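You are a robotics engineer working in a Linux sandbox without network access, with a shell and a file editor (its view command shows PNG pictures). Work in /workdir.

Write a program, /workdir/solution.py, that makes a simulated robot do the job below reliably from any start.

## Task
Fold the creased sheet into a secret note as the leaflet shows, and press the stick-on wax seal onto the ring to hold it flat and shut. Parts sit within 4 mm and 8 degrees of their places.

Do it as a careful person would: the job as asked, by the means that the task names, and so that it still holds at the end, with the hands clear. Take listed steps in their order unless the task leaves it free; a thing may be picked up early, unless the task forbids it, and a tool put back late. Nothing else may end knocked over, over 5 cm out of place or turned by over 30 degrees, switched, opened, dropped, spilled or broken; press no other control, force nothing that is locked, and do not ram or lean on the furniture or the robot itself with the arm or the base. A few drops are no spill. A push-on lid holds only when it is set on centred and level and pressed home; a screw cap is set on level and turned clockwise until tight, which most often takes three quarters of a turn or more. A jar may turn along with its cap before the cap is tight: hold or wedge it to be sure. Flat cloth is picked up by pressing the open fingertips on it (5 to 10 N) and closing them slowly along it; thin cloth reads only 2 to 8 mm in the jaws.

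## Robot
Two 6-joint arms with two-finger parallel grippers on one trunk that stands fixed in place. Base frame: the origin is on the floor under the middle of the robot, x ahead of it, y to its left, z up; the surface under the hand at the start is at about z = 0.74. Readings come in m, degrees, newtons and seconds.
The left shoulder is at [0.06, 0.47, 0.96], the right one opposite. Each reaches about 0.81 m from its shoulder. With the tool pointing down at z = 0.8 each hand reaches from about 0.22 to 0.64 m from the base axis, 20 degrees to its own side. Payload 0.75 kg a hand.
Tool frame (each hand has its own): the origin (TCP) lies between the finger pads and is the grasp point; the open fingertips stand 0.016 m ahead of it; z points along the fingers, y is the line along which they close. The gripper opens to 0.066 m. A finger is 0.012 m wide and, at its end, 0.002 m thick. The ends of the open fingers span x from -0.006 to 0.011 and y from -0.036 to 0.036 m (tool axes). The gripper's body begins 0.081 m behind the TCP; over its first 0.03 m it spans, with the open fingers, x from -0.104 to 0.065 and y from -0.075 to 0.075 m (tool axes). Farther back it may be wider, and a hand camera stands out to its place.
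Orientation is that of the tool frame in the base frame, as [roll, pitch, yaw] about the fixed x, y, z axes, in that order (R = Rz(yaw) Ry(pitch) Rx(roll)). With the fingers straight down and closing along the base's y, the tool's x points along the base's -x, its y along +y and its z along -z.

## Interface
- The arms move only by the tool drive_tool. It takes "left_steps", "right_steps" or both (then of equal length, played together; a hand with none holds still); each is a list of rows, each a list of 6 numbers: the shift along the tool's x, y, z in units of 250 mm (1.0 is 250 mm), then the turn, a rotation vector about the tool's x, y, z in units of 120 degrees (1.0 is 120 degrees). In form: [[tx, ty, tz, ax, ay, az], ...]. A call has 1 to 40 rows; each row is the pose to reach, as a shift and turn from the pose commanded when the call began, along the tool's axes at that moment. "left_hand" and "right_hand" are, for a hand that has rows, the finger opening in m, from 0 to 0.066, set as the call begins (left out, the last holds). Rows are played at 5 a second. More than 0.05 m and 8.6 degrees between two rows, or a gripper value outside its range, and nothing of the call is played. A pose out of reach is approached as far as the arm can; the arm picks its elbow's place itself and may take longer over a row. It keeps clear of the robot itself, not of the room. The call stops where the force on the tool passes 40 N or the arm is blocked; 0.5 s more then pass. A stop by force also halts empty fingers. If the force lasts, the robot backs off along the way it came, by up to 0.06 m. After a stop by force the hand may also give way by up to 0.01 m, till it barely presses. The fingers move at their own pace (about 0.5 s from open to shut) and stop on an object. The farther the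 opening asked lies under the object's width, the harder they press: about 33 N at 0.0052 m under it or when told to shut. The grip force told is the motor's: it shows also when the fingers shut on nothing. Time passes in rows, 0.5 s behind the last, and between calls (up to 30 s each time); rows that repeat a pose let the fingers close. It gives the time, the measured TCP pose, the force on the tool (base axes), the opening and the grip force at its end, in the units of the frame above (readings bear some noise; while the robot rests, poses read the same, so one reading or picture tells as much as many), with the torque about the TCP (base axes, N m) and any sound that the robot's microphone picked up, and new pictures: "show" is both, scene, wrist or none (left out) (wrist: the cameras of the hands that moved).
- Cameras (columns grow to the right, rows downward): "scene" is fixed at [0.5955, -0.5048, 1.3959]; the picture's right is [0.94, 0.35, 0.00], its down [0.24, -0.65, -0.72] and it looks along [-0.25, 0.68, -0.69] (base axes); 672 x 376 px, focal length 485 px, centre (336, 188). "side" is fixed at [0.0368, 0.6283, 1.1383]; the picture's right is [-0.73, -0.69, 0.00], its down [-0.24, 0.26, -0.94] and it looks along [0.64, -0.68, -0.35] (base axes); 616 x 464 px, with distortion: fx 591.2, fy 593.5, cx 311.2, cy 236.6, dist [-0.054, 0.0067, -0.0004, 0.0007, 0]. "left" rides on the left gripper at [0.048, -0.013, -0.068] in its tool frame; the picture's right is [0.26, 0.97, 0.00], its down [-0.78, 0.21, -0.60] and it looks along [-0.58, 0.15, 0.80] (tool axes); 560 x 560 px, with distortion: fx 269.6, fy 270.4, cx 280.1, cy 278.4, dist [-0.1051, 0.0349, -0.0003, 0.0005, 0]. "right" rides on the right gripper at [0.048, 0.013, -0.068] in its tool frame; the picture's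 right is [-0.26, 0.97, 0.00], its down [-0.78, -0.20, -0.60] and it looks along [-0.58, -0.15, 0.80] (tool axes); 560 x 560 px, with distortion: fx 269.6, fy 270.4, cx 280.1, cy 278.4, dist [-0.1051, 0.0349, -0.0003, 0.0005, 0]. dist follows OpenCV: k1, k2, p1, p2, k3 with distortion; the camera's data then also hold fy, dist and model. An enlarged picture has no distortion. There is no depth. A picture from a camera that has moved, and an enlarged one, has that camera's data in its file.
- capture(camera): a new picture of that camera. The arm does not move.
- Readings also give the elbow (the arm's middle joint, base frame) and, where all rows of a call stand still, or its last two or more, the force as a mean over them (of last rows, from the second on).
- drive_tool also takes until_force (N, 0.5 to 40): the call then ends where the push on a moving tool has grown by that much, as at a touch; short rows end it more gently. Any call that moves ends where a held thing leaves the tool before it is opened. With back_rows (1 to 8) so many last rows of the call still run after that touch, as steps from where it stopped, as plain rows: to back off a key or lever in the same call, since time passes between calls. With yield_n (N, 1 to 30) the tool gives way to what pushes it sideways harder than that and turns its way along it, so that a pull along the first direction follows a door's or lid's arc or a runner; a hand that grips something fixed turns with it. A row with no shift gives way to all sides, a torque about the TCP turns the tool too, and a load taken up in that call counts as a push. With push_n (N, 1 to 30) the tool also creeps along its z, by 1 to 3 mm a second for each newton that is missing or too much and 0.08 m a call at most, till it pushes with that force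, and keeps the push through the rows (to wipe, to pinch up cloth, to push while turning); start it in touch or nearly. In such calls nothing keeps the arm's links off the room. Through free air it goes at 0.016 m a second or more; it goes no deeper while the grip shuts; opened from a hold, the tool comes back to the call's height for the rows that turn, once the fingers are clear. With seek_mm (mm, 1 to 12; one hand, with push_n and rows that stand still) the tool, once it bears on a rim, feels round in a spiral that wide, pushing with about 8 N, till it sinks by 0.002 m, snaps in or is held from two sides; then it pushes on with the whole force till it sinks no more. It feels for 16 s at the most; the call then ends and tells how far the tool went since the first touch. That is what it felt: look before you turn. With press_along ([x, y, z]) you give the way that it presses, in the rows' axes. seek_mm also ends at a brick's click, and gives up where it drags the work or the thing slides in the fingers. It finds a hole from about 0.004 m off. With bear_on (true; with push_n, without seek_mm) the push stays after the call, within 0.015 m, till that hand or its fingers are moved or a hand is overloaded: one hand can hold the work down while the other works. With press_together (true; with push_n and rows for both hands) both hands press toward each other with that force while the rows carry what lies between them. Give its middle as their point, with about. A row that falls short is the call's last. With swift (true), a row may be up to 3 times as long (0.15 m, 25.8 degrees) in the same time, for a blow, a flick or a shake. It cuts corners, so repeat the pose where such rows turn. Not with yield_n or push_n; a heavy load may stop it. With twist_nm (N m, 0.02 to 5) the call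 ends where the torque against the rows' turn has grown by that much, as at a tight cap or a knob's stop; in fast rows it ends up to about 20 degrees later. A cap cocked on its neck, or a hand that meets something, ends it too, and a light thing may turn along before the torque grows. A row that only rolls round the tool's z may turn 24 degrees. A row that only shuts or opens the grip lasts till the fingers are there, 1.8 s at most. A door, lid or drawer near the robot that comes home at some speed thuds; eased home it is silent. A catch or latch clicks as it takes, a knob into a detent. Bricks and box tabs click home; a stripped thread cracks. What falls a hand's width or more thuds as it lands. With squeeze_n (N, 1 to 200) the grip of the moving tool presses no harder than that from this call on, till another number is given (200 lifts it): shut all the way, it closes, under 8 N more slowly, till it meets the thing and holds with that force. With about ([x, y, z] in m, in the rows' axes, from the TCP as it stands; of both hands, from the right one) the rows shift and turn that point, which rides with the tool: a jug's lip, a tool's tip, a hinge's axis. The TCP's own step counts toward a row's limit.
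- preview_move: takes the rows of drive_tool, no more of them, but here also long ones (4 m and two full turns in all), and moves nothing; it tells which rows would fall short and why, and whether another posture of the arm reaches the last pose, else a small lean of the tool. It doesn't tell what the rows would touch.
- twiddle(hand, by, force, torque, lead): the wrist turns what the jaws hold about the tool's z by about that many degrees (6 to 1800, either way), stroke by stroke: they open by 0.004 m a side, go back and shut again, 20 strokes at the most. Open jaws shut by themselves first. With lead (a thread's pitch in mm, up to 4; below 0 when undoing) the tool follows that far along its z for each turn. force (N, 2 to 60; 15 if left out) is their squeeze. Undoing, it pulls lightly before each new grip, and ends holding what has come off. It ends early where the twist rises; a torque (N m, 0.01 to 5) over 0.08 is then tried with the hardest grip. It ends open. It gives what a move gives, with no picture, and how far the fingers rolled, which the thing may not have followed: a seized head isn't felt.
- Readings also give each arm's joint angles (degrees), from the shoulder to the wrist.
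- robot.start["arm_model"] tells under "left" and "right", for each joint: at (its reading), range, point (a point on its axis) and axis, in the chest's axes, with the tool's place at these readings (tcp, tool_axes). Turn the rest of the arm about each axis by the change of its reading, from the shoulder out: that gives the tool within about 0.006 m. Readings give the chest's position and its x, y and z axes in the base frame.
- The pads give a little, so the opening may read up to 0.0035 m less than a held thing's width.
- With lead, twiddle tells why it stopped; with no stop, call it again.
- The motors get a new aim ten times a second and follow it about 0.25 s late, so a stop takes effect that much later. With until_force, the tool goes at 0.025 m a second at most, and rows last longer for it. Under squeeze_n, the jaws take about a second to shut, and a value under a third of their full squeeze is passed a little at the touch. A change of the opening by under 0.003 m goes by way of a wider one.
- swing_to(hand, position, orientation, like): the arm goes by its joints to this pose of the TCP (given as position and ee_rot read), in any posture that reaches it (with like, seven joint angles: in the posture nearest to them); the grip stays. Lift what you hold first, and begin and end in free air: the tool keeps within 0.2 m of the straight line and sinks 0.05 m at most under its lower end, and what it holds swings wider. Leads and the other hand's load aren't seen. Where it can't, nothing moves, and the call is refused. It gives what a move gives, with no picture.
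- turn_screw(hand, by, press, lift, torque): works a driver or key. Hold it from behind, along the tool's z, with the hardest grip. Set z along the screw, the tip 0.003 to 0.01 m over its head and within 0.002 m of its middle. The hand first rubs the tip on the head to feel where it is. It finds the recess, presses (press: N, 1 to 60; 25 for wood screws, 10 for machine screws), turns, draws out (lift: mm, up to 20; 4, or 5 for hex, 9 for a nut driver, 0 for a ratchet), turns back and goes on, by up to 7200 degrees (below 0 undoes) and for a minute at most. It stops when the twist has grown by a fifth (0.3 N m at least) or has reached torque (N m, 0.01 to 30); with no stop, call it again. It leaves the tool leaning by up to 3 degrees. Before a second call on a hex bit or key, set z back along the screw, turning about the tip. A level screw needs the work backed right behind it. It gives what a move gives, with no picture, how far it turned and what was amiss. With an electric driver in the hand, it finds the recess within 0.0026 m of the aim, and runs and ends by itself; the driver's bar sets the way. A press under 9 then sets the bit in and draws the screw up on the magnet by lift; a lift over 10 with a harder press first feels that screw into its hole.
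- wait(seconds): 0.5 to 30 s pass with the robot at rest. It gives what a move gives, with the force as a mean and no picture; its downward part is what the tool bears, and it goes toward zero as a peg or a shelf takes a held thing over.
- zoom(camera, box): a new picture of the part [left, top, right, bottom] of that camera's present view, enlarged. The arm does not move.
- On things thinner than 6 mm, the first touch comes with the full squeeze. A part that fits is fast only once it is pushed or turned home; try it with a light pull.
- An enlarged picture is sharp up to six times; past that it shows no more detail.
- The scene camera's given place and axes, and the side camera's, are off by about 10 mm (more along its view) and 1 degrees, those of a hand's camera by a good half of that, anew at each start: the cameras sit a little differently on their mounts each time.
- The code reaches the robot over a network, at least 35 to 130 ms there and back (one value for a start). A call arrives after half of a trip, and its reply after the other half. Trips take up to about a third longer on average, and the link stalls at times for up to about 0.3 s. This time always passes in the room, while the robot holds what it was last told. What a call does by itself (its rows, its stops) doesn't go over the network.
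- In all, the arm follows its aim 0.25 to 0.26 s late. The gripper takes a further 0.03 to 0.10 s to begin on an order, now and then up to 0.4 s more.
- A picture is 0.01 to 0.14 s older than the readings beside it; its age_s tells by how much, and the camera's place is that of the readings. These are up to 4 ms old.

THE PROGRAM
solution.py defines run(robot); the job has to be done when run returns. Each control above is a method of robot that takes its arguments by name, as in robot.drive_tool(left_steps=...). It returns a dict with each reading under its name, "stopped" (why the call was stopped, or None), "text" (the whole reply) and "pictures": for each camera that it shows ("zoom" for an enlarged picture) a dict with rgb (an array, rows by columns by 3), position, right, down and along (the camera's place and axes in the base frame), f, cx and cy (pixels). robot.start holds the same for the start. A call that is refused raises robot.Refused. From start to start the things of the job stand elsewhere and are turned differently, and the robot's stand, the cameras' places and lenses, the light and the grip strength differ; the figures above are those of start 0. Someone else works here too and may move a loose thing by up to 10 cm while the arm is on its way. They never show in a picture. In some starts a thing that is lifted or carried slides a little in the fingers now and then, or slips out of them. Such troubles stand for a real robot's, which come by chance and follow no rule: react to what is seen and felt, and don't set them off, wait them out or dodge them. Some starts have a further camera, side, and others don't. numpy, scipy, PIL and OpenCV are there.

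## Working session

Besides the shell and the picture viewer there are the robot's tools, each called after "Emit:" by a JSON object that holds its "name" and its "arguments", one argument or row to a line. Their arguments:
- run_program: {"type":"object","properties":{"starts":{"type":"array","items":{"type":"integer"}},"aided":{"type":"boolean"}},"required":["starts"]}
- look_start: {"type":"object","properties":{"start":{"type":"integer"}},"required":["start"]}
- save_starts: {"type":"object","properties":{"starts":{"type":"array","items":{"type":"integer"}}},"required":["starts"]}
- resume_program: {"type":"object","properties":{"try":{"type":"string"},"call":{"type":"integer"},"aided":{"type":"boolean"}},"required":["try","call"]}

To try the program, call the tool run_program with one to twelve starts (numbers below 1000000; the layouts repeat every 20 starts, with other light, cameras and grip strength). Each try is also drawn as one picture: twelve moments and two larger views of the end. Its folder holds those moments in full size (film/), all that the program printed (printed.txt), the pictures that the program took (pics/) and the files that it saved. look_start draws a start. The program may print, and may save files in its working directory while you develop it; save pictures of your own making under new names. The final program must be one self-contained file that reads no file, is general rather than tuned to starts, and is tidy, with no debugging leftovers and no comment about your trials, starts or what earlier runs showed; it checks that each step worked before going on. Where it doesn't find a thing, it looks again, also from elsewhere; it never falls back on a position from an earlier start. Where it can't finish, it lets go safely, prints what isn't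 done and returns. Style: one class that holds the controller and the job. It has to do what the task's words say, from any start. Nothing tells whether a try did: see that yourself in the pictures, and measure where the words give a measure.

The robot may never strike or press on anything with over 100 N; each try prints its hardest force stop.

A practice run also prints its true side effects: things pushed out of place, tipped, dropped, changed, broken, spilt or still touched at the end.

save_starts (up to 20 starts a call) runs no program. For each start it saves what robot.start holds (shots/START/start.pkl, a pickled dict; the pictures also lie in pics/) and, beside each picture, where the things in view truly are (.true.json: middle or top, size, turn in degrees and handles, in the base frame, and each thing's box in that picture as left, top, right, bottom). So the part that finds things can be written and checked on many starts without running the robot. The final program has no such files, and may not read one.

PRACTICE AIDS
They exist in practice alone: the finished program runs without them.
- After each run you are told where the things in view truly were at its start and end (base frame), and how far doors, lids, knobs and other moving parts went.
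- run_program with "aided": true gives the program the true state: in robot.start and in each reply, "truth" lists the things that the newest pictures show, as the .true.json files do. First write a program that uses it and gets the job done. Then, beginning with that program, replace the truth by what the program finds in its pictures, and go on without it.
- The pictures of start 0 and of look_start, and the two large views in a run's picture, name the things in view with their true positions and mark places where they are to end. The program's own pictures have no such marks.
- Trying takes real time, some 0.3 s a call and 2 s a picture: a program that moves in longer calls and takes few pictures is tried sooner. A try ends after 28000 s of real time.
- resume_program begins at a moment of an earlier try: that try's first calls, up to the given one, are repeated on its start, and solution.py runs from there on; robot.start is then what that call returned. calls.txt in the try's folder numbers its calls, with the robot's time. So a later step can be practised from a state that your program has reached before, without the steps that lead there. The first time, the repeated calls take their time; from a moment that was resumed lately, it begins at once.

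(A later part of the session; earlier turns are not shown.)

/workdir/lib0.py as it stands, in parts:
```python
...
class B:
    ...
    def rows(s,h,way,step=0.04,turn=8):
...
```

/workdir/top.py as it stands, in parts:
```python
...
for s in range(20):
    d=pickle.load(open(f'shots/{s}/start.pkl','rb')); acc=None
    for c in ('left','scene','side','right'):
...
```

View /workdir/pics/m.png

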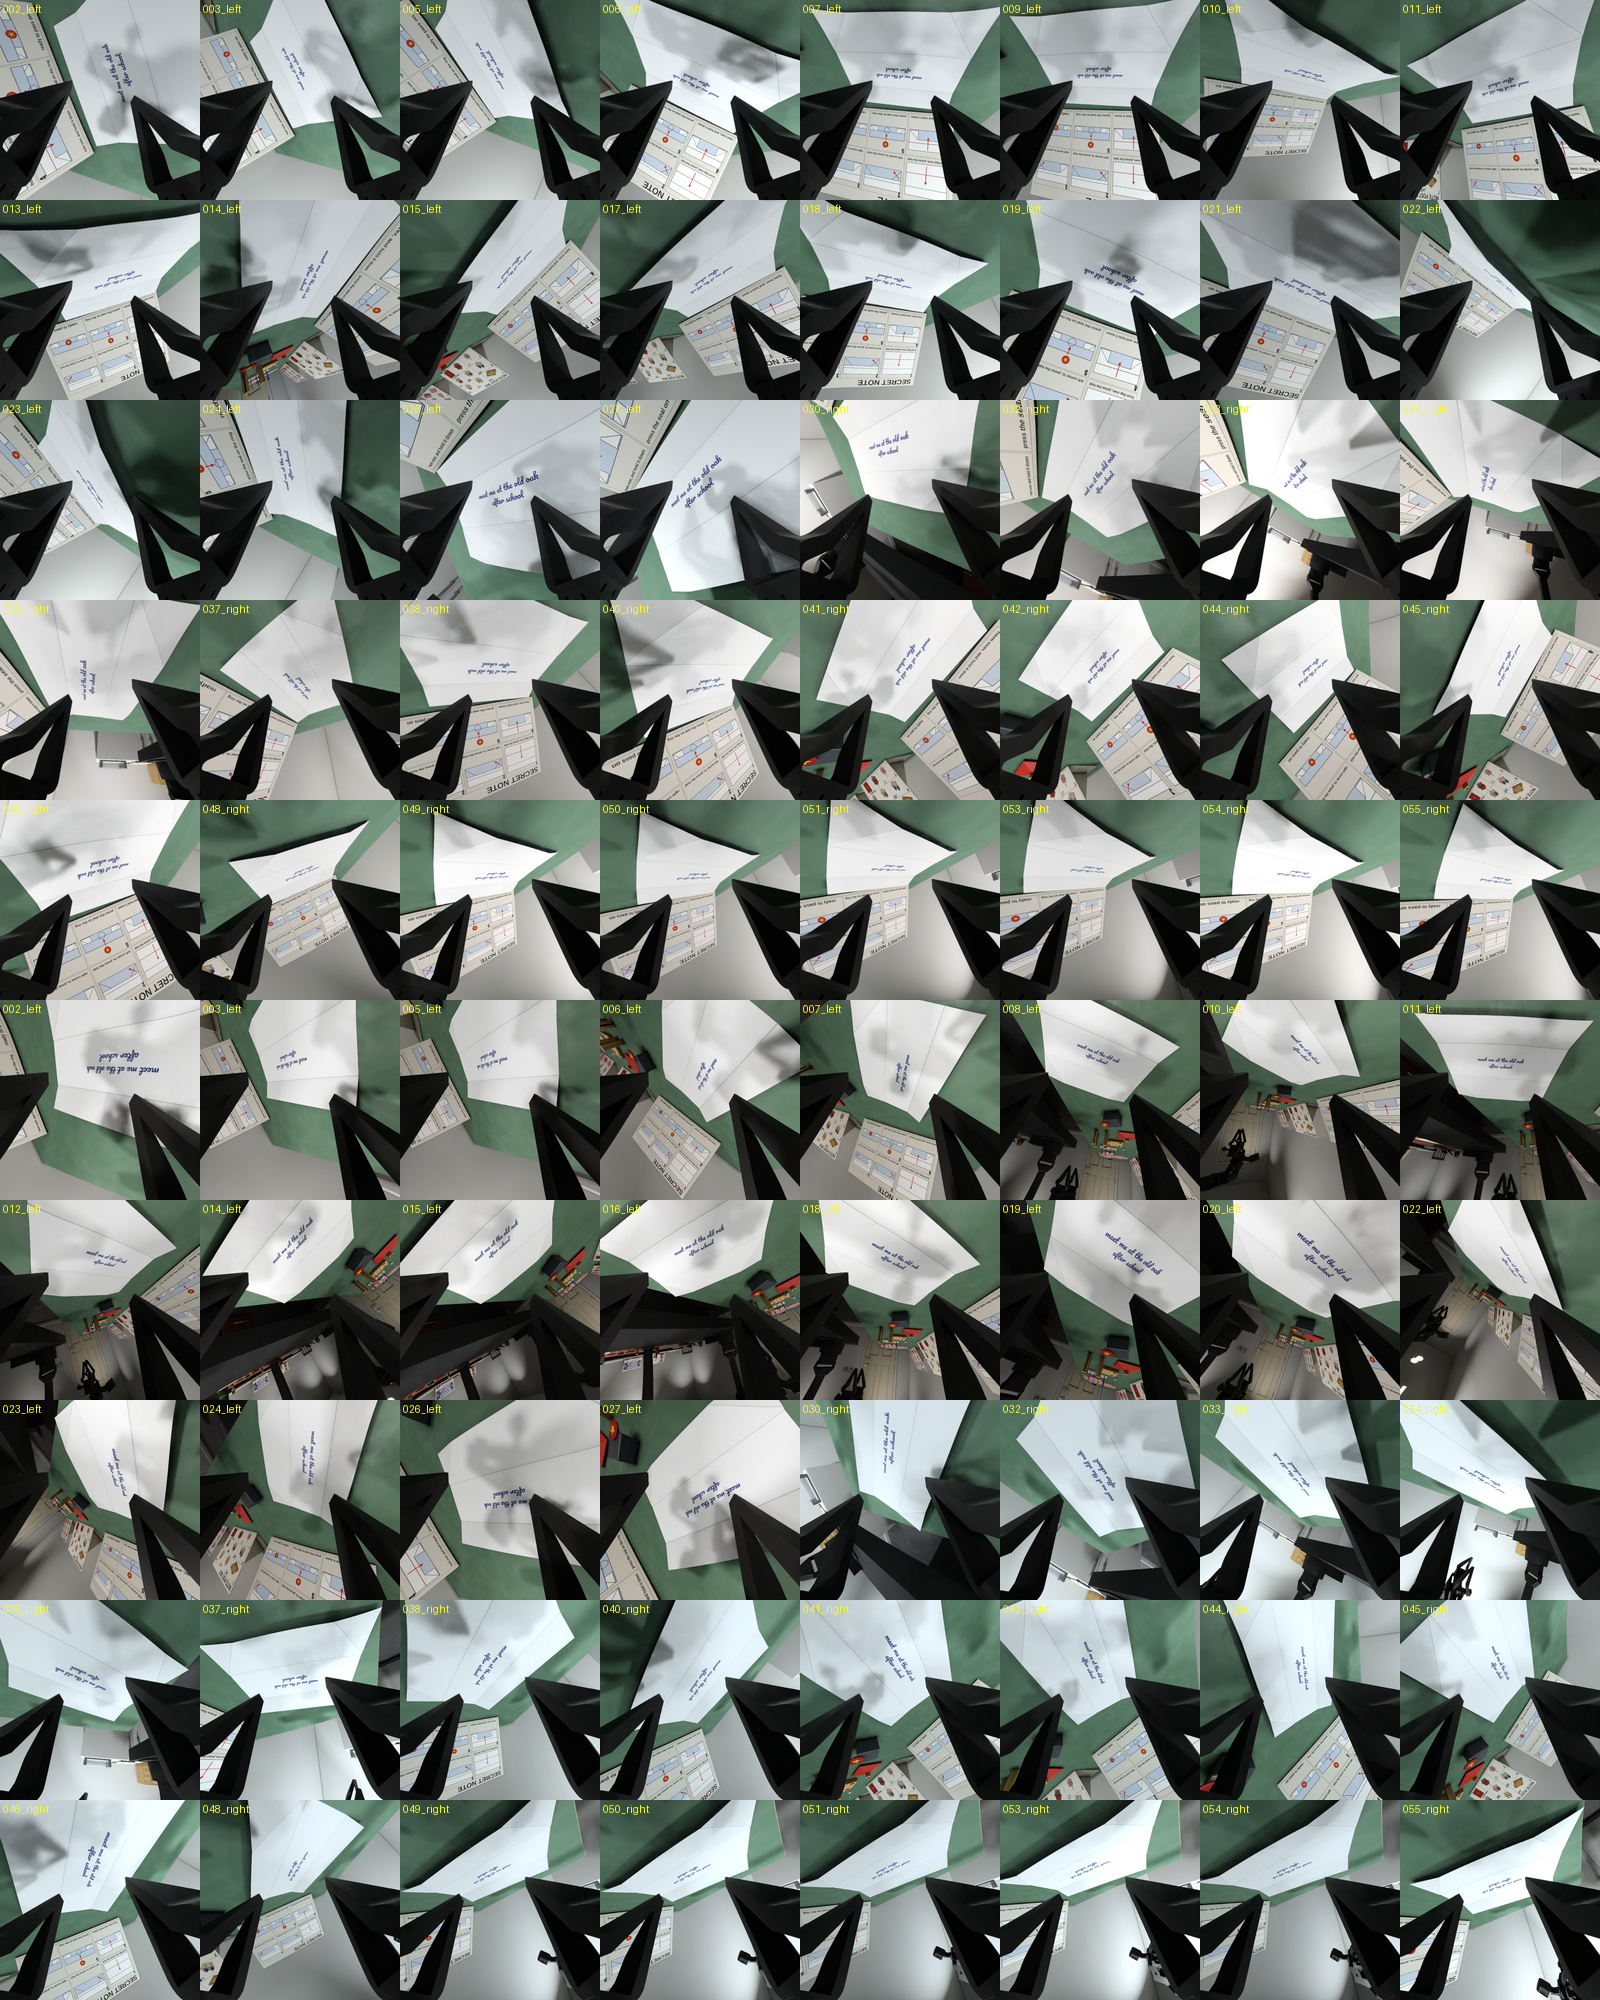

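```bash
cd /workdir; cat > an.py <<'E'
import numpy as np, cv2, pickle
from scipy.spatial.transform import Rotation as Rot
from scipy.ndimage import map_coordinates
from scipy.optimize import least_squares
np.set_printoptions(precision=2,suppress=True,linewidth=170)
def rv(v): return Rot.from_rotvec(v).as_matrix()
def rpy(a): return Rot.from_euler('xyz',a,degrees=True).as_matrix()
HL,HM,HEM,FLAP,LEG=0.1397,0.046,0.055,0.069,0.065
def panels(flap,cl,cr,hem):
    f=np.array([0,-np.cos(flap),np.sin(flap)]); h=np.array([0,np.cos(hem),np.sin(hem)]); X=np.array([1.,0,0])
    a=np.array([0,-HM,0]); b=np.array([0,HM,0])
    out=[[a-HL*X,a+HL*X,b+HL*X,b-HL*X],[b-HL*X,b+HL*X,b+HL*X+HEM*h,b-HL*X+HEM*h]]
    F=lambda x,s:a+x*X+s*f
    out.append([F(-HL,0),F(HL,0),F(HL,FLAP-LEG),F(HL-LEG,FLAP),F(LEG-HL,FLAP),F(-HL,FLAP-LEG)])
    n=np.cross(f,X)
    for s,c in ((-1,cl),(1,cr)):
        p,q=F(s*HL,FLAP-LEG),F(s*(HL-LEG),FLAP); m=(p+q)/2; d=F(s*HL,FLAP)-m
        out.append([p,q,m+d*np.cos(c)-n*np.linalg.norm(d)*np.sin(c)])
    return [np.array(p) for p in out]
def proj(P,C,Rc,X):
    q=(X-C)@Rc; z=np.maximum(q[...,2],1e-3); x=q[...,0]/z; y=q[...,1]/z; r2=np.minimum(x*x+y*y,4)
    if 'dist' in P:
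        k=P['dist']; g=1+k[0]*r2+k[1]*r2*r2
        x,y=x*g+2*k[2]*x*y+k[3]*(r2+2*x*x),y*g+k[2]*(r2+2*y*y)+2*k[3]*x*y
    return np.stack([P['cx']+P['f']*x,P['cy']+P.get('fy',P['f'])*y],-1)
def campose(P):
    U,_,V=np.linalg.svd(np.array([P['right'],P['down'],P['along']]).T); return np.array(P['position']),U@V
def fk(M,q):
    R=np.eye(3); t=np.zeros(3)
    for j in range(7):
        ax=np.array(M['axis'][j])
        if not ax.any(): continue
        Rj=rv(ax/np.linalg.norm(ax)*np.radians(q[j]-M['at'][j])); p=np.array(M['point'][j])
        t=t+R@(p-Rj@p); R=R@Rj
    return R@np.array(M['tcp'])+t+[0,0,0.96],R@np.array(M['tool_axes']).T
def samples(pan):
    X=[];D=[]
    for p in pan:
        for a,b in zip(p,np.roll(p,-1,0)):
            n=int(np.linalg.norm(b-a)/0.004)
            for t in (np.arange(n)+.5)/max(n,1): X.append(a+(b-a)*t); D.append((b-a)/np.linalg.norm(b-a))
    return np.array(X),np.array(D)
def find_edges(P,C,Rc,pan,rng,off=-0.5):
    img=P['rgb'].astype('f4'); H,W=img.shape[:2]
    X,D=samples(pan); u=proj(P,C,Rc,X); t=proj(P,C,Rc,X+D*1e-4)-u; t/=np.linalg.norm(t,axis=1,keepdims=True)+1e-12; n=t[:,::-1]*[1,-1]
    cover=np.zeros((H,W),'u1')
    for p in pan:
        ring=np.concatenate([np.linspace(a,b,12,endpoint=False) for a,b in zip(p,np.roll(p,-1,0))])
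        cv2.fillPoly(cover,[np.round(np.clip(proj(P,C,Rc,ring),-3000,3000)).astype('i4')],1)
    ok=(u>6).all(1)&(u<[W-7,H-7]).all(1)&(((X-C)@Rc[:,2])>0.03); X,u,n=X[ok],u[ok],n[ok]
    at=lambda p:cover[np.round(p[:,1]).astype(int),np.round(p[:,0]).astype(int)]
    a,b=at(u+3*n),at(u-3*n); n[a>b]*=-1; ok=a!=b; X,u,n=X[ok],u[ok],n[ok]
    s=np.arange(-rng-4,rng+4.01,0.5); pts=u[:,None]+s[None,:,None]*n[:,None]+off
    pr=cv2.remap(img,pts[...,0].astype('f4'),pts[...,1].astype('f4'),cv2.INTER_LINEAR,borderMode=cv2.BORDER_REPLICATE)
    L=(pr[...,0]+pr[...,2])/2; g=(pr[...,1]-L)/(pr[...,1]+8)
    i=np.arange(8,len(s)-8)
    drop=np.log((L[:,i-2]+10)/(L[:,i+2]+10)); good=(g[:,i+8]>0.12)&(g[:,i-8]<0.09)&(L[:,i-8]>60)&(L[:,i-8]>1.3*L[:,i+8])
    sc=np.where(good,L[:,i-2]-L[:,i+2],0); k=sc.argmax(1); r=np.arange(len(k)); ok=sc[r,k]>10; k=i[k]
    w=np.maximum(-np.diff(L,axis=1),0); idx=k[:,None]+np.arange(-4,4); ww=w[r[:,None],idx]**2
    d=(ww*(s[idx]+.25)).sum(1)/(ww.sum(1)+1e-9)
    return X[ok],(u+d[:,None]*n)[ok],n[ok]
def fitcam(P,pan,C,Rc):
    x=np.zeros(6)
    for rng in (40,25,12,6,4):
        X,u,n=find_edges(P,C+x[:3],rv(x[3:])@Rc,pan,rng)
        if len(X)<20: return None
        f=lambda x:np.r_[((proj(P,C+x[:3],rv(x[3:])@Rc,X)-u)*n).sum(1),x[:3]/0.03,x[3:]/0.1]
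        o=least_squares(f,x,loss='cauchy',f_scale=rng/8,x_scale=[.01]*3+[.05]*3); x=o.x
    res=o.fun[:-6]; k=np.abs(res)<1
    return C+x[:3],rv(x[3:])@Rc,X[k],u[k],n[k],res
def truepan(r):
    T={t['name']:t for t in r['truth']}
    g=lambda n:T['creased sheet '+n]
    d=np.array(g('right corner')['handles'][0])-g('left corner')['handles'][0]+np.array(g('right corner')['centre'])-g('left corner')['centre']
    yaw=np.arctan2(d[1],d[0]); c=np.array(T['creased sheet']['centre'])+[0,0,0.0003]
    A=np.radians([g('front flap')['now'],-g('left corner')['now'],-g('right corner')['now'],g('hem')['now']])
    return [p@rv([0,0,yaw]).T+c for p in panels(*A)]
if __name__=='__main__':
  import sys
  for run in sys.argv[1:]:
    D=pickle.load(open(f'runs/{run}/data.pkl','rb')); out=[]
    for r in D[1:]:
        h=r['hand']; P=r['pictures'][h]; C,Rc=campose(P)
        try: pan=truepan(r)
        except KeyError: continue
        o=fitcam(P,pan,C,Rc)
        if o is None: print('none'); continue
        p,R=np.array(r[h+'_position']),rpy(r[h+'_ee_rot']); dR=o[1]@Rc.T; tip=p+R@[0,0,.016]
        pf,Rf=fk(D[0]['arm_model'][h],r[h+'_joint angles'])
        print(h[0],len(o[2]),len(o[5]),'%.2f'%np.median(np.abs(o[5])),'dC',(o[0]-C)*1e3,'dR',Rot.from_matrix(dR).as_rotvec(degrees=True),'dtip',(o[0]+dR@(tip-C)-tip)*1e3,'fk',(pf-p)*1e3,np.array(r[h+'_joint angles']).round(0))
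        out.append((r,o))
    pickle.dump((D[0],out),open(f'runs/{run}/fit.pkl','wb'))
E
python3 an.py 013_start9 | cut -c1-170
```

```text
l 102 102 0.07 dC [  6.64   5.37 -14.77] dR [-1.59  1.84  3.03] dtip [  4.16   5.99 -16.45] fk [-0.2  -0.26 -0.15] [ 39.  24.   0. 114.  50.  13.  35.]
l 177 183 0.06 dC [ 17.94   5.28 -18.83] dR [-0.74  1.97  2.99] dtip [ 16.33   8.35 -21.25] fk [-0.44 -0.04  0.01] [ 46.   6.   0. 143. 171.  14. -96.]
l 177 183 0.09 dC [ 17.79   5.27 -18.61] dR [-0.65  1.96  2.9 ] dtip [ 16.21   8.35 -21.05] fk [-0.25  0.1   0.08] [  47.    6.    0.  143.  175.   14. -100.]
l 181 187 0.07 dC [ 17.38  -3.07 -15.36] dR [-0.74  1.65  3.12] dtip [ 18.37  -0.16 -16.66] fk [0.19 0.21 0.07] [ 35.   8.   0. 133.  80.  23. -53.]
l 194 202 0.07 dC [ 12.98  -3.82 -17.14] dR [-1.14  1.6   2.77] dtip [ 13.4   -2.61 -17.66] fk [-0.   -0.2  -0.12] [ 35.   8.   0. 117.  28.  40. -16.]
l 201 209 0.07 dC [  1.99 -10.95 -18.04] dR [-1.35  1.01  1.99] dtip [  3.03 -13.21 -16.17] fk [-0.01 -0.43  0.17] [ 31.  33.   0.  67.  15.  82. -82.]
l 198 208 0.08 dC [ 14.94 -11.32  -9.09] dR [-0.92  1.23  3.27] dtip [19.   -9.71 -8.56] fk [0.4  0.07 0.19] [  28.    4.    0.  132.   65.   28. -106.]
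l 225 232 0.08 dC [ -1.17 -11.84 -17.19] dR [-1.44  0.85  2.23] dtip [  0.22 -14.82 -15.14] fk [ 0.13 -0.59  0.56] [  30.   33.    0.   72.   15.   78. -103.]
l 192 202 0.07 dC [ 12.54 -10.42 -10.39] dR [-0.88  1.09  3.53] dtip [16.83 -9.68 -9.55] fk [-0.26 -0.04 -0.31] [  40.    6.    0.  134.   58.   11. -122.]
l 147 151 0.07 dC [ -3.75 -13.85  -8.62] dR [-1.44  0.84  3.17] dtip [ -1.01 -17.93  -6.29] fk [-0.24  0.3  -0.29] [  24.   21.    0.  105.   43.   52. -175.]
l 145 151 0.09 dC [ -1.81 -14.22  -8.61] dR [-1.4   0.8   3.27] dtip [  1.48 -17.95  -6.29] fk [ 0.36 -0.13  0.47] [  24.   18.    0.  112.   49.   47. -175.]
l 163 171 0.07 dC [ -4.92 -13.77 -11.91] dR [-1.54  0.83  2.74] dtip [ -2.76 -17.68  -9.52] fk [0.14 0.06 0.23] [  28.   27.    0.   88.   28.   66. -141.]
l 185 187 0.07 dC [  6.35 -11.37 -16.14] dR [-1.29  1.04  2.64] dtip [  8.6  -12.66 -14.54] fk [ 0.07  0.24 -0.1 ] [ 32.  23.   0.  94.  19.  56. -79.]
l 100 106 0.06 dC [  2.07  -6.71 -20.52] dR [-1.01  1.24  2.2 ] dtip [  2.49  -8.7  -19.21] fk [0.48 0.04 0.09] [ 42.  39.   0.  70.  12.  79. -62.]
l 110 114 0.08 dC [  4.54 -12.16 -15.14] dR [-0.96  1.13  2.82] dtip [  7.25 -13.38 -13.73] fk [ 0.42 -0.01  0.37] [ 33.  32.   0.  91.  31.  59. -78.]
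l 156 187 0.26 dC [-18.16  -0.56  11.86] dR [ 2.15 -2.46  4.31] dtip [-10.06   1.73   9.13] fk [ 0.27 -0.43  0.13] [  12.   27.    0.  112.   61.   62. -103.]
l 149 157 0.08 dC [  7.93 -13.33 -13.31] dR [-0.83  1.14  2.84] dtip [ 11.03 -13.22 -12.45] fk [ 0.04 -0.3   0.28] [ 21.  27.   0. 103.  49.  62. -68.]
l 146 152 0.08 dC [  7.14  -5.99 -18.4 ] dR [-1.26  1.52  2.16] dtip [  7.27  -6.87 -17.7 ] fk [-0.04 -0.02 -0.13] [ 27.  34.   0.  78.  30.  75. -24.]
l 137 137 0.04 dC [ 11.28   3.37 -19.41] dR [-1.3   1.86  2.87] dtip [  9.1    3.84 -20.7 ] fk [0.27 0.13 0.53] [ 42.  26.   0. 107.  40.  25.  39.]
l 137 141 0.07 dC [  5.63  -3.29 -17.85] dR [-1.05  1.64  2.73] dtip [  5.05  -3.74 -17.81] fk [ 0.02  0.61 -0.31] [29. 33.  0. 97. 53. 54.  6.]
r 138 140 0.06 dC [-6.81 14.26 -3.37] dR [-3.56 -6.81  8.14] dtip [ -8.85   6.76 -10.54] fk [ 0.19 -0.36 -0.32] [  54.   34.    0.   95.   37.   16. -147.]
r 142 142 0.07 dC [-3.47  7.47 -0.33] dR [-4.47 -5.58  7.1 ] dtip [-4.21  1.73 -5.3 ] fk [-0.   -0.33 -0.35] [ 58.  57.   0.  44.  -4.  59. -68.]
r 137 137 0.06 dC [-5.87 11.66 -4.85] dR [-4.34 -6.33  8.2 ] dtip [-13.13   7.22 -12.12] fk [-0.12  0.35  0.45] [  49.   43.    0.   80.   35.   24. -105.]
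r 147 149 0.10 dC [-6.36 10.23 -5.76] dR [-4.01 -6.09  8.68] dtip [-15.77   7.58 -11.97] fk [ 0.1  -0.25 -0.39] [  47.   40.    0.   87.   48.   25. -102.]
r 150 151 0.11 dC [-4.47  6.55 -3.84] dR [-3.73 -5.4   8.  ] dtip [-8.62  2.68 -8.39] fk [ 0.16 -0.29 -0.65] [ 53.  51.   0.  54.  14.  60. -53.]
r 194 199 0.09 dC [-4.43  7.25 -5.01] dR [-3.89 -4.71  8.2 ] dtip [-7.74  8.34 -5.96] fk [-0.05  0.08  0.18] [ 55.  41.   0.  67.   8.  55. -11.]
r 171 173 0.06 dC [-6.55 10.68 -4.54] dR [-4.01 -4.92  8.3 ] dtip [-6.76 17.58 -0.55] fk [ 0.24 -0.22  0.45] [ 62.  44.   0.  68. -10.  39.  51.]
r 153 154 0.07 dC [-11.03  10.56  -6.3 ] dR [-3.49 -5.27  9.34] dtip [-14.41  17.65  -3.56] fk [-0.24  0.27  0.21] [53. 38.  0. 90. 39. 19.  3.]
r 129 133 0.05 dC [-4.13 11.28 -2.71] dR [-3.07 -4.42  7.41] dtip [ 5.68 13.97  2.96] fk [ 0.31 -0.09  0.45] [ 64.  56.   0.  41. -13.  66. 117.]
r 146 148 0.06 dC [-4.51 11.04 -6.02] dR [-2.67 -4.84  6.69] dtip [ 4.33 12.73 -1.27] fk [ 0.61 -0.03 -0.09] [60. 56.  0. 33. -0. 73. 98.]
r 158 160 0.09 dC [-10.74  12.02  -6.88] dR [-2.91 -5.7   9.02] dtip [-7.21 16.89 -2.66] fk [-0.24 -0.32 -0.47] [52. 30.  0. 93. 36. 24. 49.]
r 173 178 0.06 dC [-8.54 15.06  1.98] dR [-3.65 -4.94  8.58] dtip [-0.58 22.17  9.45] fk [-0.13 -0.33 -0.09] [ 73.  40.   0.  81. -48.  40. 157.]
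r 125 125 0.05 dC [-7.37 10.63 -5.69] dR [-3.73 -4.96  8.53] dtip [-5.47 17.32 -0.96] fk [-0.58  0.07 -0.64] [58. 45.  0. 68. -2. 37. 59.]
r 110 123 0.07 dC [   5.51 -312.22   13.69] dR [11.97 -1.5  40.09] dtip [ -23.65 -250.55   24.7 ] fk [0.31 0.23 0.05] [ 75.  34.   0.  95. -64.  33. 127.]
r 220 227 0.09 dC [-9.89 11.56 -4.93] dR [-4.01 -5.48  9.12] dtip [-17.27  20.3   -2.93] fk [0.5  0.   0.59] [  59.   29.    0.  107. -126.    2.  146.]
r 218 227 0.10 dC [-9.92 11.56 -4.95] dR [-4.01 -5.48  9.11] dtip [-17.29  20.29  -2.95] fk [0.5  0.11 0.6 ] [  59.   29.    0.  107. -126.    2.  146.]
r 225 229 0.08 dC [-10.52  13.33  -3.6 ] dR [-3.94 -5.21  8.62] dtip [-18.23  21.89  -1.95] fk [ 0.31 -0.32  0.31] [  59.   29.    0.  108. -157.    6.  175.]
r 220 228 0.11 dC [-10.22  13.43  -3.96] dR [-4.11 -5.51  8.98] dtip [-18.51  22.22  -2.36] fk [ 0.34 -0.24  0.28] [  59.   29.    0.  108. -158.    6.  174.]
r 221 231 0.11 dC [-9.96 12.79 -3.83] dR [-4.21 -5.6   9.2 ] dtip [-18.23  21.78  -2.14] fk [-0.24  0.48  0.6 ] [  59.   29.    0.  108. -150.    5.  166.]
r 202 204 0.11 dC [-7.16  9.67 -5.68] dR [-3.86 -5.27  9.15] dtip [-13.52  14.71  -5.46] fk [0.16 0.1  0.74] [  52.   31.    0.   97. -155.  -23.  162.]
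```

```bash
cd /workdir; python3 an.py 013_start12 >/dev/null; cat > an2.py <<'E'
from an import *
import sys
J=[0,1,3,4,5,6]
def chain(M,q):
    R=np.eye(3); t=np.zeros(3); ax=[];pt=[]
    for j in J:
        a=np.array(M['axis'][j]); a/=np.linalg.norm(a); p=np.array(M['point'][j]); ax.append(R@a); pt.append(R@p+t+[0,0,.96])
        Rj=rv(a*np.radians(q[j]-M['at'][j])); t=t+R@(p-Rj@p); R=R@Rj
    return np.array(ax),np.array(pt),R@np.array(M['tcp'])+t+[0,0,0.96],R@np.array(M['tool_axes']).T
def grav(M,q):
    ax,pt,p,R=chain(M,q)
    ms=[(0.8,(pt[1]+pt[2])/2,1),(0.7,(pt[2]+pt[4])/2,2),(0.9,p+R@[-0.012,0,-0.125],5)]
    return np.array([sum(ax[j]@np.cross(c-pt[j],[0,0,-9.81*m]) for m,c,l in ms if j<=l) for j in range(6)])
if __name__=='__main__':
 for run in sys.argv[1:]:
  S,out=pickle.load(open(f'runs/{run}/fit.pkl','rb'))
  for h in ('left','right'):
    M=S['arm_model'][h]; rows=[]
    for r,o in out:
        if r['hand']!=h or np.median(np.abs(o[5]))>0.13: continue
        P=r['pictures'][h]; C,Rc=campose(P)
        if np.linalg.norm(o[0]-C)>0.05: continue
        T={t['name']:t for t in r['truth']}; T0={t['name']:t for t in S['truth']}
        q=np.array(r[h+'_joint angles']); rows.append((q,C,Rc,o[0],o[1],grav(M,q)))
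    for mode in range(4):
        def f(x):
            res=[]
            for q,C,Rc,Ct,Rt,g in rows:
                dq=np.zeros(7); dq[J]=x[:6]+(x[12:18]*g if mode in(1,3) else 0)+(x[24:30]*np.tanh(g/0.05) if mode==3 else 0)
                p0,R0=fk(M,q); p1,R1=fk(M,q+dq); dR=R1@R0.T
                Cm=p1+dR@(C-p0)+R1@x[6:9]*1e-3; Rm=dR@Rc@rv(np.radians(x[9:12]))
                if mode>=2: B=rv(np.radians(x[21:24])); s=np.array([0.06,0.47*(1 if h=='left' else -1),.96]); Cm=s+B@(Cm-s)+x[18:21]*1e-3; Rm=B@Rm
                res+=[*(Cm-Ct)*1e3,*Rot.from_matrix(Rm@Rt.T).as_rotvec()*200]
            return np.r_[res,x*0.1]
        o=least_squares(f,np.zeros(30),loss='soft_l1'); res=o.fun[:-30].reshape(-1,6)
        print(run,h,mode,len(rows),'rms',res.std(0),'\n    dq',o.x[:6],'cam',o.x[6:12],'comp',o.x[12:18] if mode in (1,3) else '','base',o.x[18:24] if mode>1 else '',o.x[24:] if mode==3 else '')
E
python3 an2.py 013_start9 013_start12
```

```text
013_start9 left 0 19 rms [1.36 0.4  1.17 0.32 0.23 0.16] 
    dq [-0.99 -0.2   0.47  2.3  -0.2  -1.24] cam [-7.13  7.45 19.19  0.44  1.29 -1.29] comp  base  
013_start9 left 1 19 rms [1.33 0.4  1.15 0.28 0.26 0.19] 
    dq [-1.   -0.25  0.42  2.29 -0.19 -1.34] cam [-7.18  7.38 19.31  0.43  1.34 -1.39] comp [0.   0.   0.02 0.05 0.28 0.23] base  
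013_start9 left 2 19 rms [1.39 0.18 1.12 0.22 0.18 0.12] 
    dq [-0.33 -0.27  0.51  2.33 -0.29 -1.6 ] cam [-7.05  6.84 20.35  0.38  1.66 -1.82] comp  base [ 1.73  2.38  0.87  0.08 -0.03  0.33] 
013_start9 left 3 19 rms [1.37 0.18 1.09 0.2  0.18 0.13] 
    dq [-0.33 -0.17  0.26  2.32 -0.29 -1.56] cam [-7.07  6.82 20.3   0.38  1.64 -1.81] comp [-0.    0.02  0.03  0.27  0.32 -0.37] base [ 2.08  2.15  0.43 -0.02 -0.15  0.33] [ 0.   -0.17  0.26 -0.04 -0.02  0.01]
013_start9 right 0 19 rms [0.69 0.72 0.58 0.41 0.48 0.55] 
    dq [ 1.75  0.83 -1.24 -4.84  0.12  3.14] cam [ 1.44  0.84  2.81  1.08  4.78 -6.74] comp  base  
013_start9 right 1 19 rms [0.51 0.65 0.48 0.45 0.49 0.48] 
    dq [ 1.73  0.52  0.36 -4.78  0.28  2.53] cam [ 1.42  1.21  3.28  0.99  4.48 -6.3 ] comp [-0.    0.04 -0.52  0.04  0.9   0.41] base  
013_start9 right 2 19 rms [0.25 0.35 0.31 0.2  0.27 0.42] 
    dq [ 0.78 -0.33 -0.28 -4.94  0.13 -1.  ] cam [ 0.85  3.8   2.7   0.89  2.53 -3.53] comp  base [ 0.72  4.81 -0.69 -0.3   0.49  0.78] 
013_start9 right 3 19 rms [0.24 0.34 0.27 0.2  0.28 0.41] 
    dq [ 0.77 -0.09 -0.11 -4.92  0.14 -0.71] cam [ 0.94  3.53  2.92  0.89  2.71 -3.79] comp [-0.   -0.02 -0.06  0.02 -0.16 -1.42] base [ 0.4   4.34 -0.01 -0.42  0.55  0.77] [ 0.   -0.09 -0.11 -0.03  0.08  0.14]
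013_start12 left 0 18 rms [0.34 0.94 0.61 0.5  0.59 0.46] 
    dq [-0.16 -0.35  0.61  0.46 -0.61  1.53] cam [ 6.04 -5.53 -0.96  0.55  0.26 -0.34] comp  base  
013_start12 left 1 18 rms [0.35 0.95 0.56 0.48 0.52 0.43] 
    dq [-0.15 -0.68  0.68  0.38 -0.61  1.77] cam [ 6.17 -5.3  -0.72  0.61  0.18 -0.17] comp [-0.    0.03 -0.    0.12 -0.5  -0.97] base  
013_start12 left 2 18 rms [0.24 0.91 0.53 0.45 0.54 0.49] 
    dq [-0.01 -0.32  0.56  0.68 -0.64  2.73] cam [ 6.38 -4.39 -1.52  0.6  -0.39  0.7 ] comp  base [ 0.98  1.08 -1.96 -0.02 -0.27  0.01] 
013_start12 left 3 18 rms [0.25 0.9  0.48 0.43 0.49 0.44] 
    dq [ 0.02 -0.51  0.29  0.61 -0.65  2.62] cam [ 6.35 -4.51 -1.73  0.62 -0.25  0.57] comp [ 0.    0.04  0.06 -0.25 -0.17  1.59] base [ 1.84  0.77 -2.84  0.14 -0.14 -0.01] [ 0.   -0.51  0.29  0.1  -0.04 -0.18]
013_start12 right 0 17 rms [0.99 1.57 1.07 0.69 0.77 0.53] 
    dq [ 1.43  1.17 -1.3  -5.41  0.87 -2.9 ] cam [ 4.64  0.97 -2.34  0.58 -0.56  0.16] comp  base  
013_start12 right 1 17 rms [0.75 0.8  0.92 0.97 0.82 0.73] 
    dq [ 1.41  0.24  2.34 -5.41  1.22 -2.07] cam [ 5.29  0.49 -0.66  0.67 -0.06 -0.51] comp [-0.    0.11 -1.14 -0.83  0.83  1.29] base  
013_start12 right 2 17 rms [0.3  0.24 0.52 0.2  0.23 0.33] 
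    dq [ 0.83 -1.05  0.85 -5.16  0.75 -1.22] cam [ 5.95  0.5  -0.39  0.24  0.47 -0.95] comp  base [ 7.33  5.55 -0.72 -0.75  0.14  0.84] 
013_start12 right 3 17 rms [0.28 0.22 0.46 0.18 0.26 0.3 ] 
    dq [ 0.85 -0.54  0.29 -5.2   0.8  -1.08] cam [ 6.01  0.36 -0.32  0.24  0.54 -1.05] comp [-0.   -0.04  0.04 -0.78 -0.02 -0.01] base [ 7.17  5.02  0.12 -1.17  0.5   0.85] [ 0.   -0.54  0.29  0.03 -0.06  0.07]
```

```bash
cd /workdir
python3 - <<'E'
import pickle,numpy as np,cv2
ims=[]
for run,k in (('013_start9',19),('013_start9',31),('013_start12',19)):
    r=pickle.load(open(f'runs/{run}/data.pkl','rb'))[k]; a=r['pictures'][r['hand']]['rgb']; print(r[r['hand']+'_gripper_width'])
    ims.append(((a[150:]/255.)**0.5*255).astype('u1'))
cv2.imwrite('pics/m.png',np.hstack(ims)[...,::-1])
E
```

```text
0.0663
0.0663
0.0661
```

View /workdir/pics/m.png

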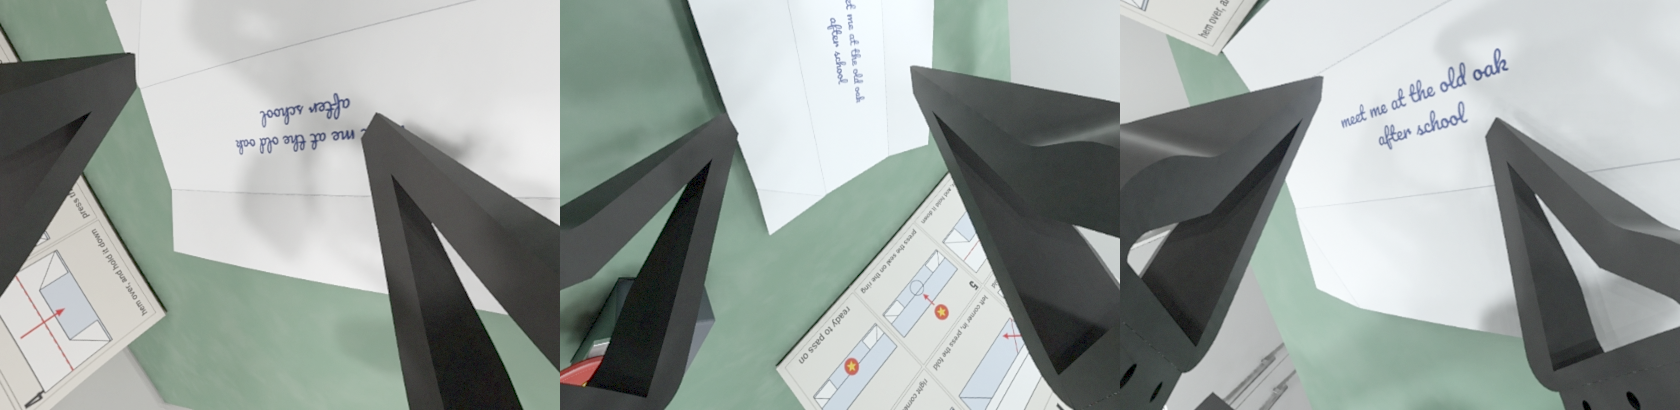

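```bash
cd /workdir; cat > an3.py <<'E'
from an import *
from an2 import chain,J
def nominal(S,h):
    C,Rc=campose(S['pictures'][h]); p,R=np.array(S[h+'_position']),rpy(S[h+'_ee_rot']); return R.T@(C-p),R.T@Rc
def lines(g,w):
    out=[]
    for s in (1,-1):
        m=np.array([1,s,1]); o=np.array([0,s*w/2,0])
        out+=[(o+m*[g[0],0,16e-3],o+m*[g[1],0,16e-3]),(o+m*[g[1],0,16e-3],o+m*[g[2],0,-.03]),(o+m*[g[3],g[4],16e-3],o+m*[g[5],g[6],-.015])]
    return out
def fedges(P,L,C,Rc,g,w,rng):
    out=[]
    for k,(a,b) in enumerate(lines(g,w)):
        t=np.linspace(.25,.8,8) if k%3==0 else np.linspace(.08,1,24)
        X=a+t[:,None]*(b-a); u=proj(P,C,Rc,X); d=proj(P,C,Rc,X+(b-a)*1e-3)-u; d/=np.linalg.norm(d,axis=1,keepdims=True); n=d[:,::-1]*[1,-1]
        inside=proj(P,C,Rc,np.array([0,np.sign(a[1])*(w/2+.003),0.0]))
        if ((u.mean(0)-inside)@n.mean(0))<0: n=-n
        s=np.arange(-rng-3,rng+3.01,.5); pts=(u[:,None]+s[None,:,None]*n[:,None]-.5).astype('f4')
        pr=cv2.remap(L,pts[...,0],pts[...,1],cv2.INTER_LINEAR,borderMode=cv2.BORDER_REPLICATE); i=np.arange(6,len(s)-6)
        sc=np.where((pr[:,i-6]<55)&(pr[:,i+6]>pr[:,i-6]*1.5+20),pr[:,i+2]-pr[:,i-2],0); kk=sc.argmax(1); r=np.arange(len(kk)); ok=(sc[r,kk]>15)&(u>3).all(1)&(u<556).all(1); kk=i[kk]
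        idx=kk[:,None]+np.arange(-4,4); ww=np.maximum(np.diff(pr,axis=1),0)[r[:,None],idx]**2; dd=(ww*(s[idx]+.25)).sum(1)/(ww.sum(1)+1e-9)
        out.append((t[ok],(u+dd[:,None]*n)[ok],n[ok]))
    return out
def fres(P,C,Rc,g,w,E):
    return np.concatenate([((proj(P,C,Rc,a+t[:,None]*(b-a))-u)*n).sum(1) for (a,b),(t,u,n) in zip(lines(g,w),E)])
def mount(c,x): return c['C']+x[:3]*1e-3,c['R']@rv(np.radians(x[3:]))
def prior(c,x):
    d=c['R'].T@x[:3]; return np.r_[d/[4,4,9],x[3:]/0.6]
if __name__=='__main__':
    cases=[]
    for s in range(20):
        S=pickle.load(open(f'shots/{s}/start.pkl','rb'))
        for h in ('left','right'):
            P=S['pictures'][h]; C,R=nominal(S,h)
            cases.append(dict(n=(s,h),P=P,L=P['rgb'].astype('f4').max(2),C=C,R=R,w=S[h+'_gripper_width'],x=np.zeros(6)))
    print(cases[0]['C']*1e3,cases[0]['R'],cases[1]['C']*1e3,cases[11]['C']*1e3,[c['P']['f'] for c in cases[::6]])
    g=np.array([.006,-.005,-.021,.006,.002,.015,.013])
    for c in cases:
        best=-1
        Lb=cv2.GaussianBlur((c['L']<45).astype('f4'),(0,0),2)
        ls=lines(g,c['w']); X=np.concatenate([a+np.linspace(.1,1,8)[:,None]*(b-a) for a,b in ls]); k=np.repeat(np.arange(6),8)
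        u=proj(c['P'],c['C'],c['R'],X); ins=np.array([u[k<3].mean(0)]*24+[u[k>=3].mean(0)]*24)
        d=np.concatenate([np.tile(u[k==j][-1]-u[k==j][0],(8,1)) for j in range(6)]); n=d[:,::-1]*[1,-1]/np.linalg.norm(d,axis=1,keepdims=True); n*=np.sign(((u-ins)*n).sum(1))[:,None]
        G=np.stack(np.meshgrid(np.arange(-14,14.1,1.5),np.arange(-14,14.1,1.5),np.arange(-24,28,3)),-1).reshape(-1,3)@c['R'].T
        U=proj(c['P'],(c['C']+G*1e-3)[:,None],c['R'],X[None]).astype('f4'); rm=lambda p:cv2.remap(Lb,p[...,0].astype('f4'),p[...,1].astype('f4'),1)
        sc=(rm(U-4*n)-rm(U+4*n)).mean(1); c['x'][:3]=G[sc.argmax()]
    for rng in (12,8,5,3,3):
        for c in cases: c['E']=fedges(c['P'],c['L'],*mount(c,c['x']),g,c['w'],rng)
        def f(z):
            return np.concatenate([np.r_[fres(c['P'],*mount(c,z[7+6*i:13+6*i]),z[:7]*1e-3,c['w'],c['E'])*2,prior(c,z[7+6*i:13+6*i])*.5] for i,c in enumerate(cases)])
        from scipy.sparse import lil_matrix
        ns=[sum(len(e[0]) for e in c['E'])+6 for c in cases]; sp=lil_matrix((sum(ns),7+6*len(cases))); o=0
        for i,n in enumerate(ns): sp[o:o+n,:7]=1; sp[o:o+n,7+6*i:13+6*i]=1; o+=n
        o=least_squares(f,np.r_[g*1e3,np.concatenate([c['x'] for c in cases])],loss='cauchy',f_scale=rng/3,jac_sparsity=sp,max_nfev=40,x_scale='jac')
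        g=o.x[:7]*1e-3
        for i,c in enumerate(cases): c['x']=o.x[7+6*i:13+6*i]
        print(g*1e3,np.median(np.abs(o.fun))/2)
    for c in cases:
        r=fres(c['P'],*mount(c,c['x']),g,c['w'],c['E'])
        if c['n'][0] in (9,12) or np.median(abs(r))>.15 or len(r)<60: print(c['n'],len(r),'%.2f'%np.median(abs(r)),c['x'])
    X=np.array([np.r_[c['R'].T@c['x'][:3],c['x'][3:]] for c in cases]); print(X.mean(0),X.std(0),abs(X).max(0))
E
time python3 an3.py
```

```text
[ 47.31 -12.99 -68.04] [[ 0.26 -0.78 -0.58]
 [ 0.97  0.21  0.15]
 [-0.   -0.6   0.8 ]] [ 47.22  12.54 -67.23] [ 45.92  12.44 -64.91] [269.6, 269.6, 269.6, 269.6, 269.6, 269.6, 269.6]
[ 81.23  -2.87 -11.42   6.64   2.34  14.39  11.8 ] 0.39576733726740077
[ 81.14  -2.87 -11.42   6.64   2.34  14.39  11.8 ] 0.6392102824441174
[ 81.03  -2.87 -11.42   6.64   2.34  14.39  11.8 ] 0.6347256648672568
[ 80.92  -2.87 -11.42   6.64   2.34  14.39  11.8 ] 0.6235527370221601
[ 80.8   -2.87 -11.42   6.64   2.34  14.39  11.8 ] 0.6235527370221601
(0, 'left') 71 0.86 [-8.74 -2.03 17.89 -0.06 -0.33 -1.  ]
(0, 'right') 96 0.91 [-2.89 -3.25 -7.75  0.02 -0.23 -0.23]
(1, 'left') 92 0.74 [-9.4  -4.47  8.73 -0.18 -0.25 -0.32]
(1, 'right') 96 0.56 [ 4.04  2.04 -8.27  0.02  0.09  0.03]
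(2, 'left') 96 0.36 [ 1.81  6.92  9.16 -0.06  0.04 -0.46]
(2, 'right') 96 0.68 [ 2.   -1.69  6.63 -0.32  0.11  0.13]
(3, 'left') 96 0.68 [ 1.61 -1.45 -0.08  0.2  -0.36  0.32]
(3, 'right') 96 0.45 [ 2.96 -0.08 -0.02 -0.15 -0.05  0.51]
(4, 'left') 96 0.67 [ 4.55 -2.89 -4.18 -0.    0.27 -0.24]
(4, 'right') 95 0.88 [-7.98 -1.49 -4.02  0.1  -0.23  0.47]
(5, 'left') 96 0.53 [-1.49  3.03  5.76 -0.17  0.02 -0.09]
(5, 'right') 96 0.46 [ 10.75   0.59 -10.23   0.14  -0.07   0.41]
(6, 'left') 72 0.83 [-3.36 -5.1   8.03  0.13 -0.57 -0.72]
(6, 'right') 96 0.66 [-1.15  0.41  7.42 -0.32 -0.06  0.15]
(7, 'left') 96 0.44 [ 3.15  7.87 -3.49  0.19 -0.06  0.36]
(7, 'right') 96 0.53 [-7.8  -3.04  2.97 -0.2  -0.25  0.24]
(8, 'left') 96 0.74 [-4.22 -0.69  1.2  -0.19  0.07 -0.35]
(8, 'right') 95 0.71 [ 2.55  1.77 -0.14 -0.1   0.24 -0.09]
(9, 'left') 87 1.10 [-8.    9.23 21.16  0.07 -0.1  -0.41]
(9, 'right') 93 0.97 [-1.22  6.72  4.23 -0.19 -0.04  0.46]
(10, 'left') 95 0.70 [ 0.33 -2.09 10.24 -0.22 -0.39 -0.36]
(10, 'right') 96 0.50 [-3.21 -4.53 11.42  0.04 -0.07  0.34]
(11, 'left') 96 0.74 [  1.54  -3.59 -10.09   0.1    0.24  -0.11]
(11, 'right') 96 0.63 [ 0.8  -2.27 -7.23 -0.06 -0.24 -0.03]
(12, 'left') 92 0.78 [ 4.69 -4.73  0.15  0.05  0.1  -0.28]
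(12, 'right') 96 0.64 [ 4.09  0.57  0.46 -0.16  0.13 -0.02]
(13, 'left') 96 0.52 [ 1.7   3.55 -1.09  0.2  -0.02 -0.4 ]
(13, 'right') 96 0.78 [ 6.52 -0.47  3.15 -0.19  0.15 -0.31]
(14, 'left') 91 0.61 [ 2.37 -2.5   0.06 -0.22 -0.08 -0.02]
(14, 'right') 96 0.47 [-3.57 -3.11  4.9   0.02 -0.01  0.01]
(15, 'left') 94 0.60 [-3.17  4.97  3.4   0.01 -0.04 -0.24]
(15, 'right') 97 0.55 [-4.15 -0.16  8.57 -0.24  0.    0.41]
(16, 'left') 75 1.13 [-0.15  4.48 10.07  0.06  0.43  0.33]
(16, 'right') 96 0.55 [-2.67 -1.39  4.19  0.16 -0.25  0.43]
(17, 'left') 96 0.79 [-7.65  0.01  6.18 -0.19 -0.03  0.25]
(17, 'right') 96 0.53 [-2.93 -6.23  4.55 -0.08 -0.18  0.12]
(18, 'left') 94 0.70 [ 2.04  0.71 -1.71 -0.06  0.06 -0.24]
(18, 'right') 91 0.91 [-1.55  7.99  8.08  0.04 -0.15  0.44]
(19, 'left') 79 1.29 [-2.63  2.24 13.24  0.01  0.55  0.35]
(19, 'right') 96 0.72 [-3.62  1.21 -3.29 -0.09 -0.3   0.42]
[ 0.07 -1.03  2.98 -0.05 -0.05  0.01] [3.73 3.78 7.53 0.14 0.22 0.36] [ 8.42  8.89 23.01  0.32  0.57  1.  ]
real	0m8.136s
user	0m7.:00s
sys	0m0.331s
```

```bash
cd /workdir; python3 - <<'E'
s=open('an3.py').read()
s=s.replace("o+m*[g[0],0,16e-3]","o+m*[g[3],0,16e-3]")
i=s.index("        from scipy.sparse"); j=s.index("    for c in cases:\n        r=fres")
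s=s[:i]+'''        for it in range(4):
            N=7+6*len(cases); A=np.zeros((N,N)); b=np.zeros(N); A[0,0]=1; allr=[]
            for i,c in enumerate(cases):
                fr=lambda z:fres(c['P'],*mount(c,z[7:]),z[:7]*1e-3,c['w'],c['E'])
                z=np.r_[g*1e3,c['x']]; r=fr(z); Jm=np.array([(fr(z+1e-3*e)-r)/1e-3 for e in np.eye(13)]).T; w=4/(1+(r/(rng/6))**2); allr+=list(r)
                Pm=np.array([prior(c,e) for e in np.eye(6)]).T; ix=np.r_[:7,7+6*i:13+6*i]
                Hh=Jm.T@(w[:,None]*Jm); Hh[7:,7:]+=Pm.T@Pm; bb=Jm.T@(w*r); bb[7:]+=Pm.T@Pm@c['x']
                A[np.ix_(ix,ix)]+=Hh; b[ix]+=bb
            d=-np.linalg.solve(A,b); g=g+d[:7]*1e-3
            for i,c in enumerate(cases): c['x']=c['x']+d[7+6*i:13+6*i]
        print(g*1e3,np.median(np.abs(allr)),np.sqrt(np.diag(np.linalg.inv(A))[:7]))
'''+s[j:]
s=s.replace("(12,8,5,3,3)","(16,12,8,5,3,3,2,2)").replace(">.15 or",">.25 or")
open('an3.py','w').write(s)
E
python3 an3.py | tail -32
```

```text
[ 47.31 -12.99 -68.04] [[ 0.26 -0.78 -0.58]
 [ 0.97  0.21  0.15]
 [-0.   -0.6   0.8 ]] [ 47.22  12.54 -67.23] [ 45.92  12.44 -64.91] [269.6, 269.6, 269.6, 269.6, 269.6, 269.6, 269.6]
[ 6.   -2.46 -9.1   7.65 -1.88 15.74  5.25] 0.1645650363881952 [1.   0.76 0.74 0.76 0.23 0.75 0.21]
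[  6.    -3.42 -10.99   6.79   0.47  14.97   8.61] 0.12318500757822098 [1.   0.76 0.75 0.76 0.21 0.75 0.17]
[  6.    -3.43 -11.02   6.73   0.89  14.89   8.94] 0.1153959610898305 [1.   0.76 0.75 0.76 0.22 0.75 0.19]
[  6.    -3.4  -10.99   6.81   0.71  14.95   8.8 ] 0.11079596223633983 [1.   0.76 0.75 0.76 0.22 0.75 0.19]
[  6.    -3.36 -10.95   6.96   0.34  15.09   8.45] 0.10725969149435016 [1.   0.76 0.75 0.76 0.23 0.75 0.2 ]
[  6.    -3.36 -10.95   6.97   0.31  15.1    8.43] 0.10700579917331617 [1.   0.76 0.75 0.76 0.23 0.75 0.2 ]
[  6.    -3.3  -10.91   7.2   -0.27  15.29   7.98] 0.09997479451626583 [1.   0.76 0.75 0.76 0.24 0.75 0.21]
[  6.    -3.29 -10.9    7.25  -0.4   15.32   7.92] 0.10019585628778238 [1.   0.76 0.75 0.76 0.24 0.75 0.21]
(9, 'left') 107 0.14 [-7.76  8.05 19.25 -0.04  0.62 -0.55]
(9, 'right') 112 0.11 [-1.02  2.27  0.27  1.25  2.65  1.03]
(12, 'left') 112 0.08 [ 4.33 -0.54 -3.8   1.57 -2.17 -0.57]
(12, 'right') 112 0.08 [ 3.47 -2.15 -2.37  1.01  1.51  0.22]
[ 0.03  0.86  0.28  0.39 -0.01 -0.01] [3.86 3.03 7.19 0.63 1.63 0.69] [ 9.22  8.29 21.15  1.57  2.88  1.3 ]
```

```bash
cd /workdir; python3 - <<'E'
s=open('an3.py').read()
s=s.replace("o+m*[g[2],0,-.03]","o+m*[g[2],g[0],-.03]").replace("g=np.array([.006,","g=np.array([.002,").replace("A[0,0]=1; ","")
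open('an3.py','w').write(s)
E
python3 an3.py | tail -7
```

```text
[  4.5   -3.12 -19.41   6.56   2.35  12.93  15.76] 0.07167336252339104 [0.14 0.76 0.79 0.76 0.23 0.76 0.31]
[  4.5   -3.12 -19.4    6.56   2.35  12.93  15.76] 0.07110975451510661 [0.14 0.76 0.79 0.76 0.23 0.76 0.31]
(9, 'left') 103 0.10 [-8.12  7.87 20.01  0.15  0.67 -0.39]
(9, 'right') 112 0.08 [-1.71  7.32  1.76  0.76 -0.05  0.17]
(12, 'left') 112 0.07 [ 4.97 -4.93 -2.13  0.53 -0.11  0.01]
(12, 'right') 112 0.05 [ 4.23  1.5  -1.14  0.07 -0.2  -0.23]
[ 0.04 -0.15  0.39 -0.01 -0.03 -0.02] [3.65 3.64 7.43 0.34 0.28 0.33] [ 8.61  9.   21.94  0.94  0.77  0.76]
```

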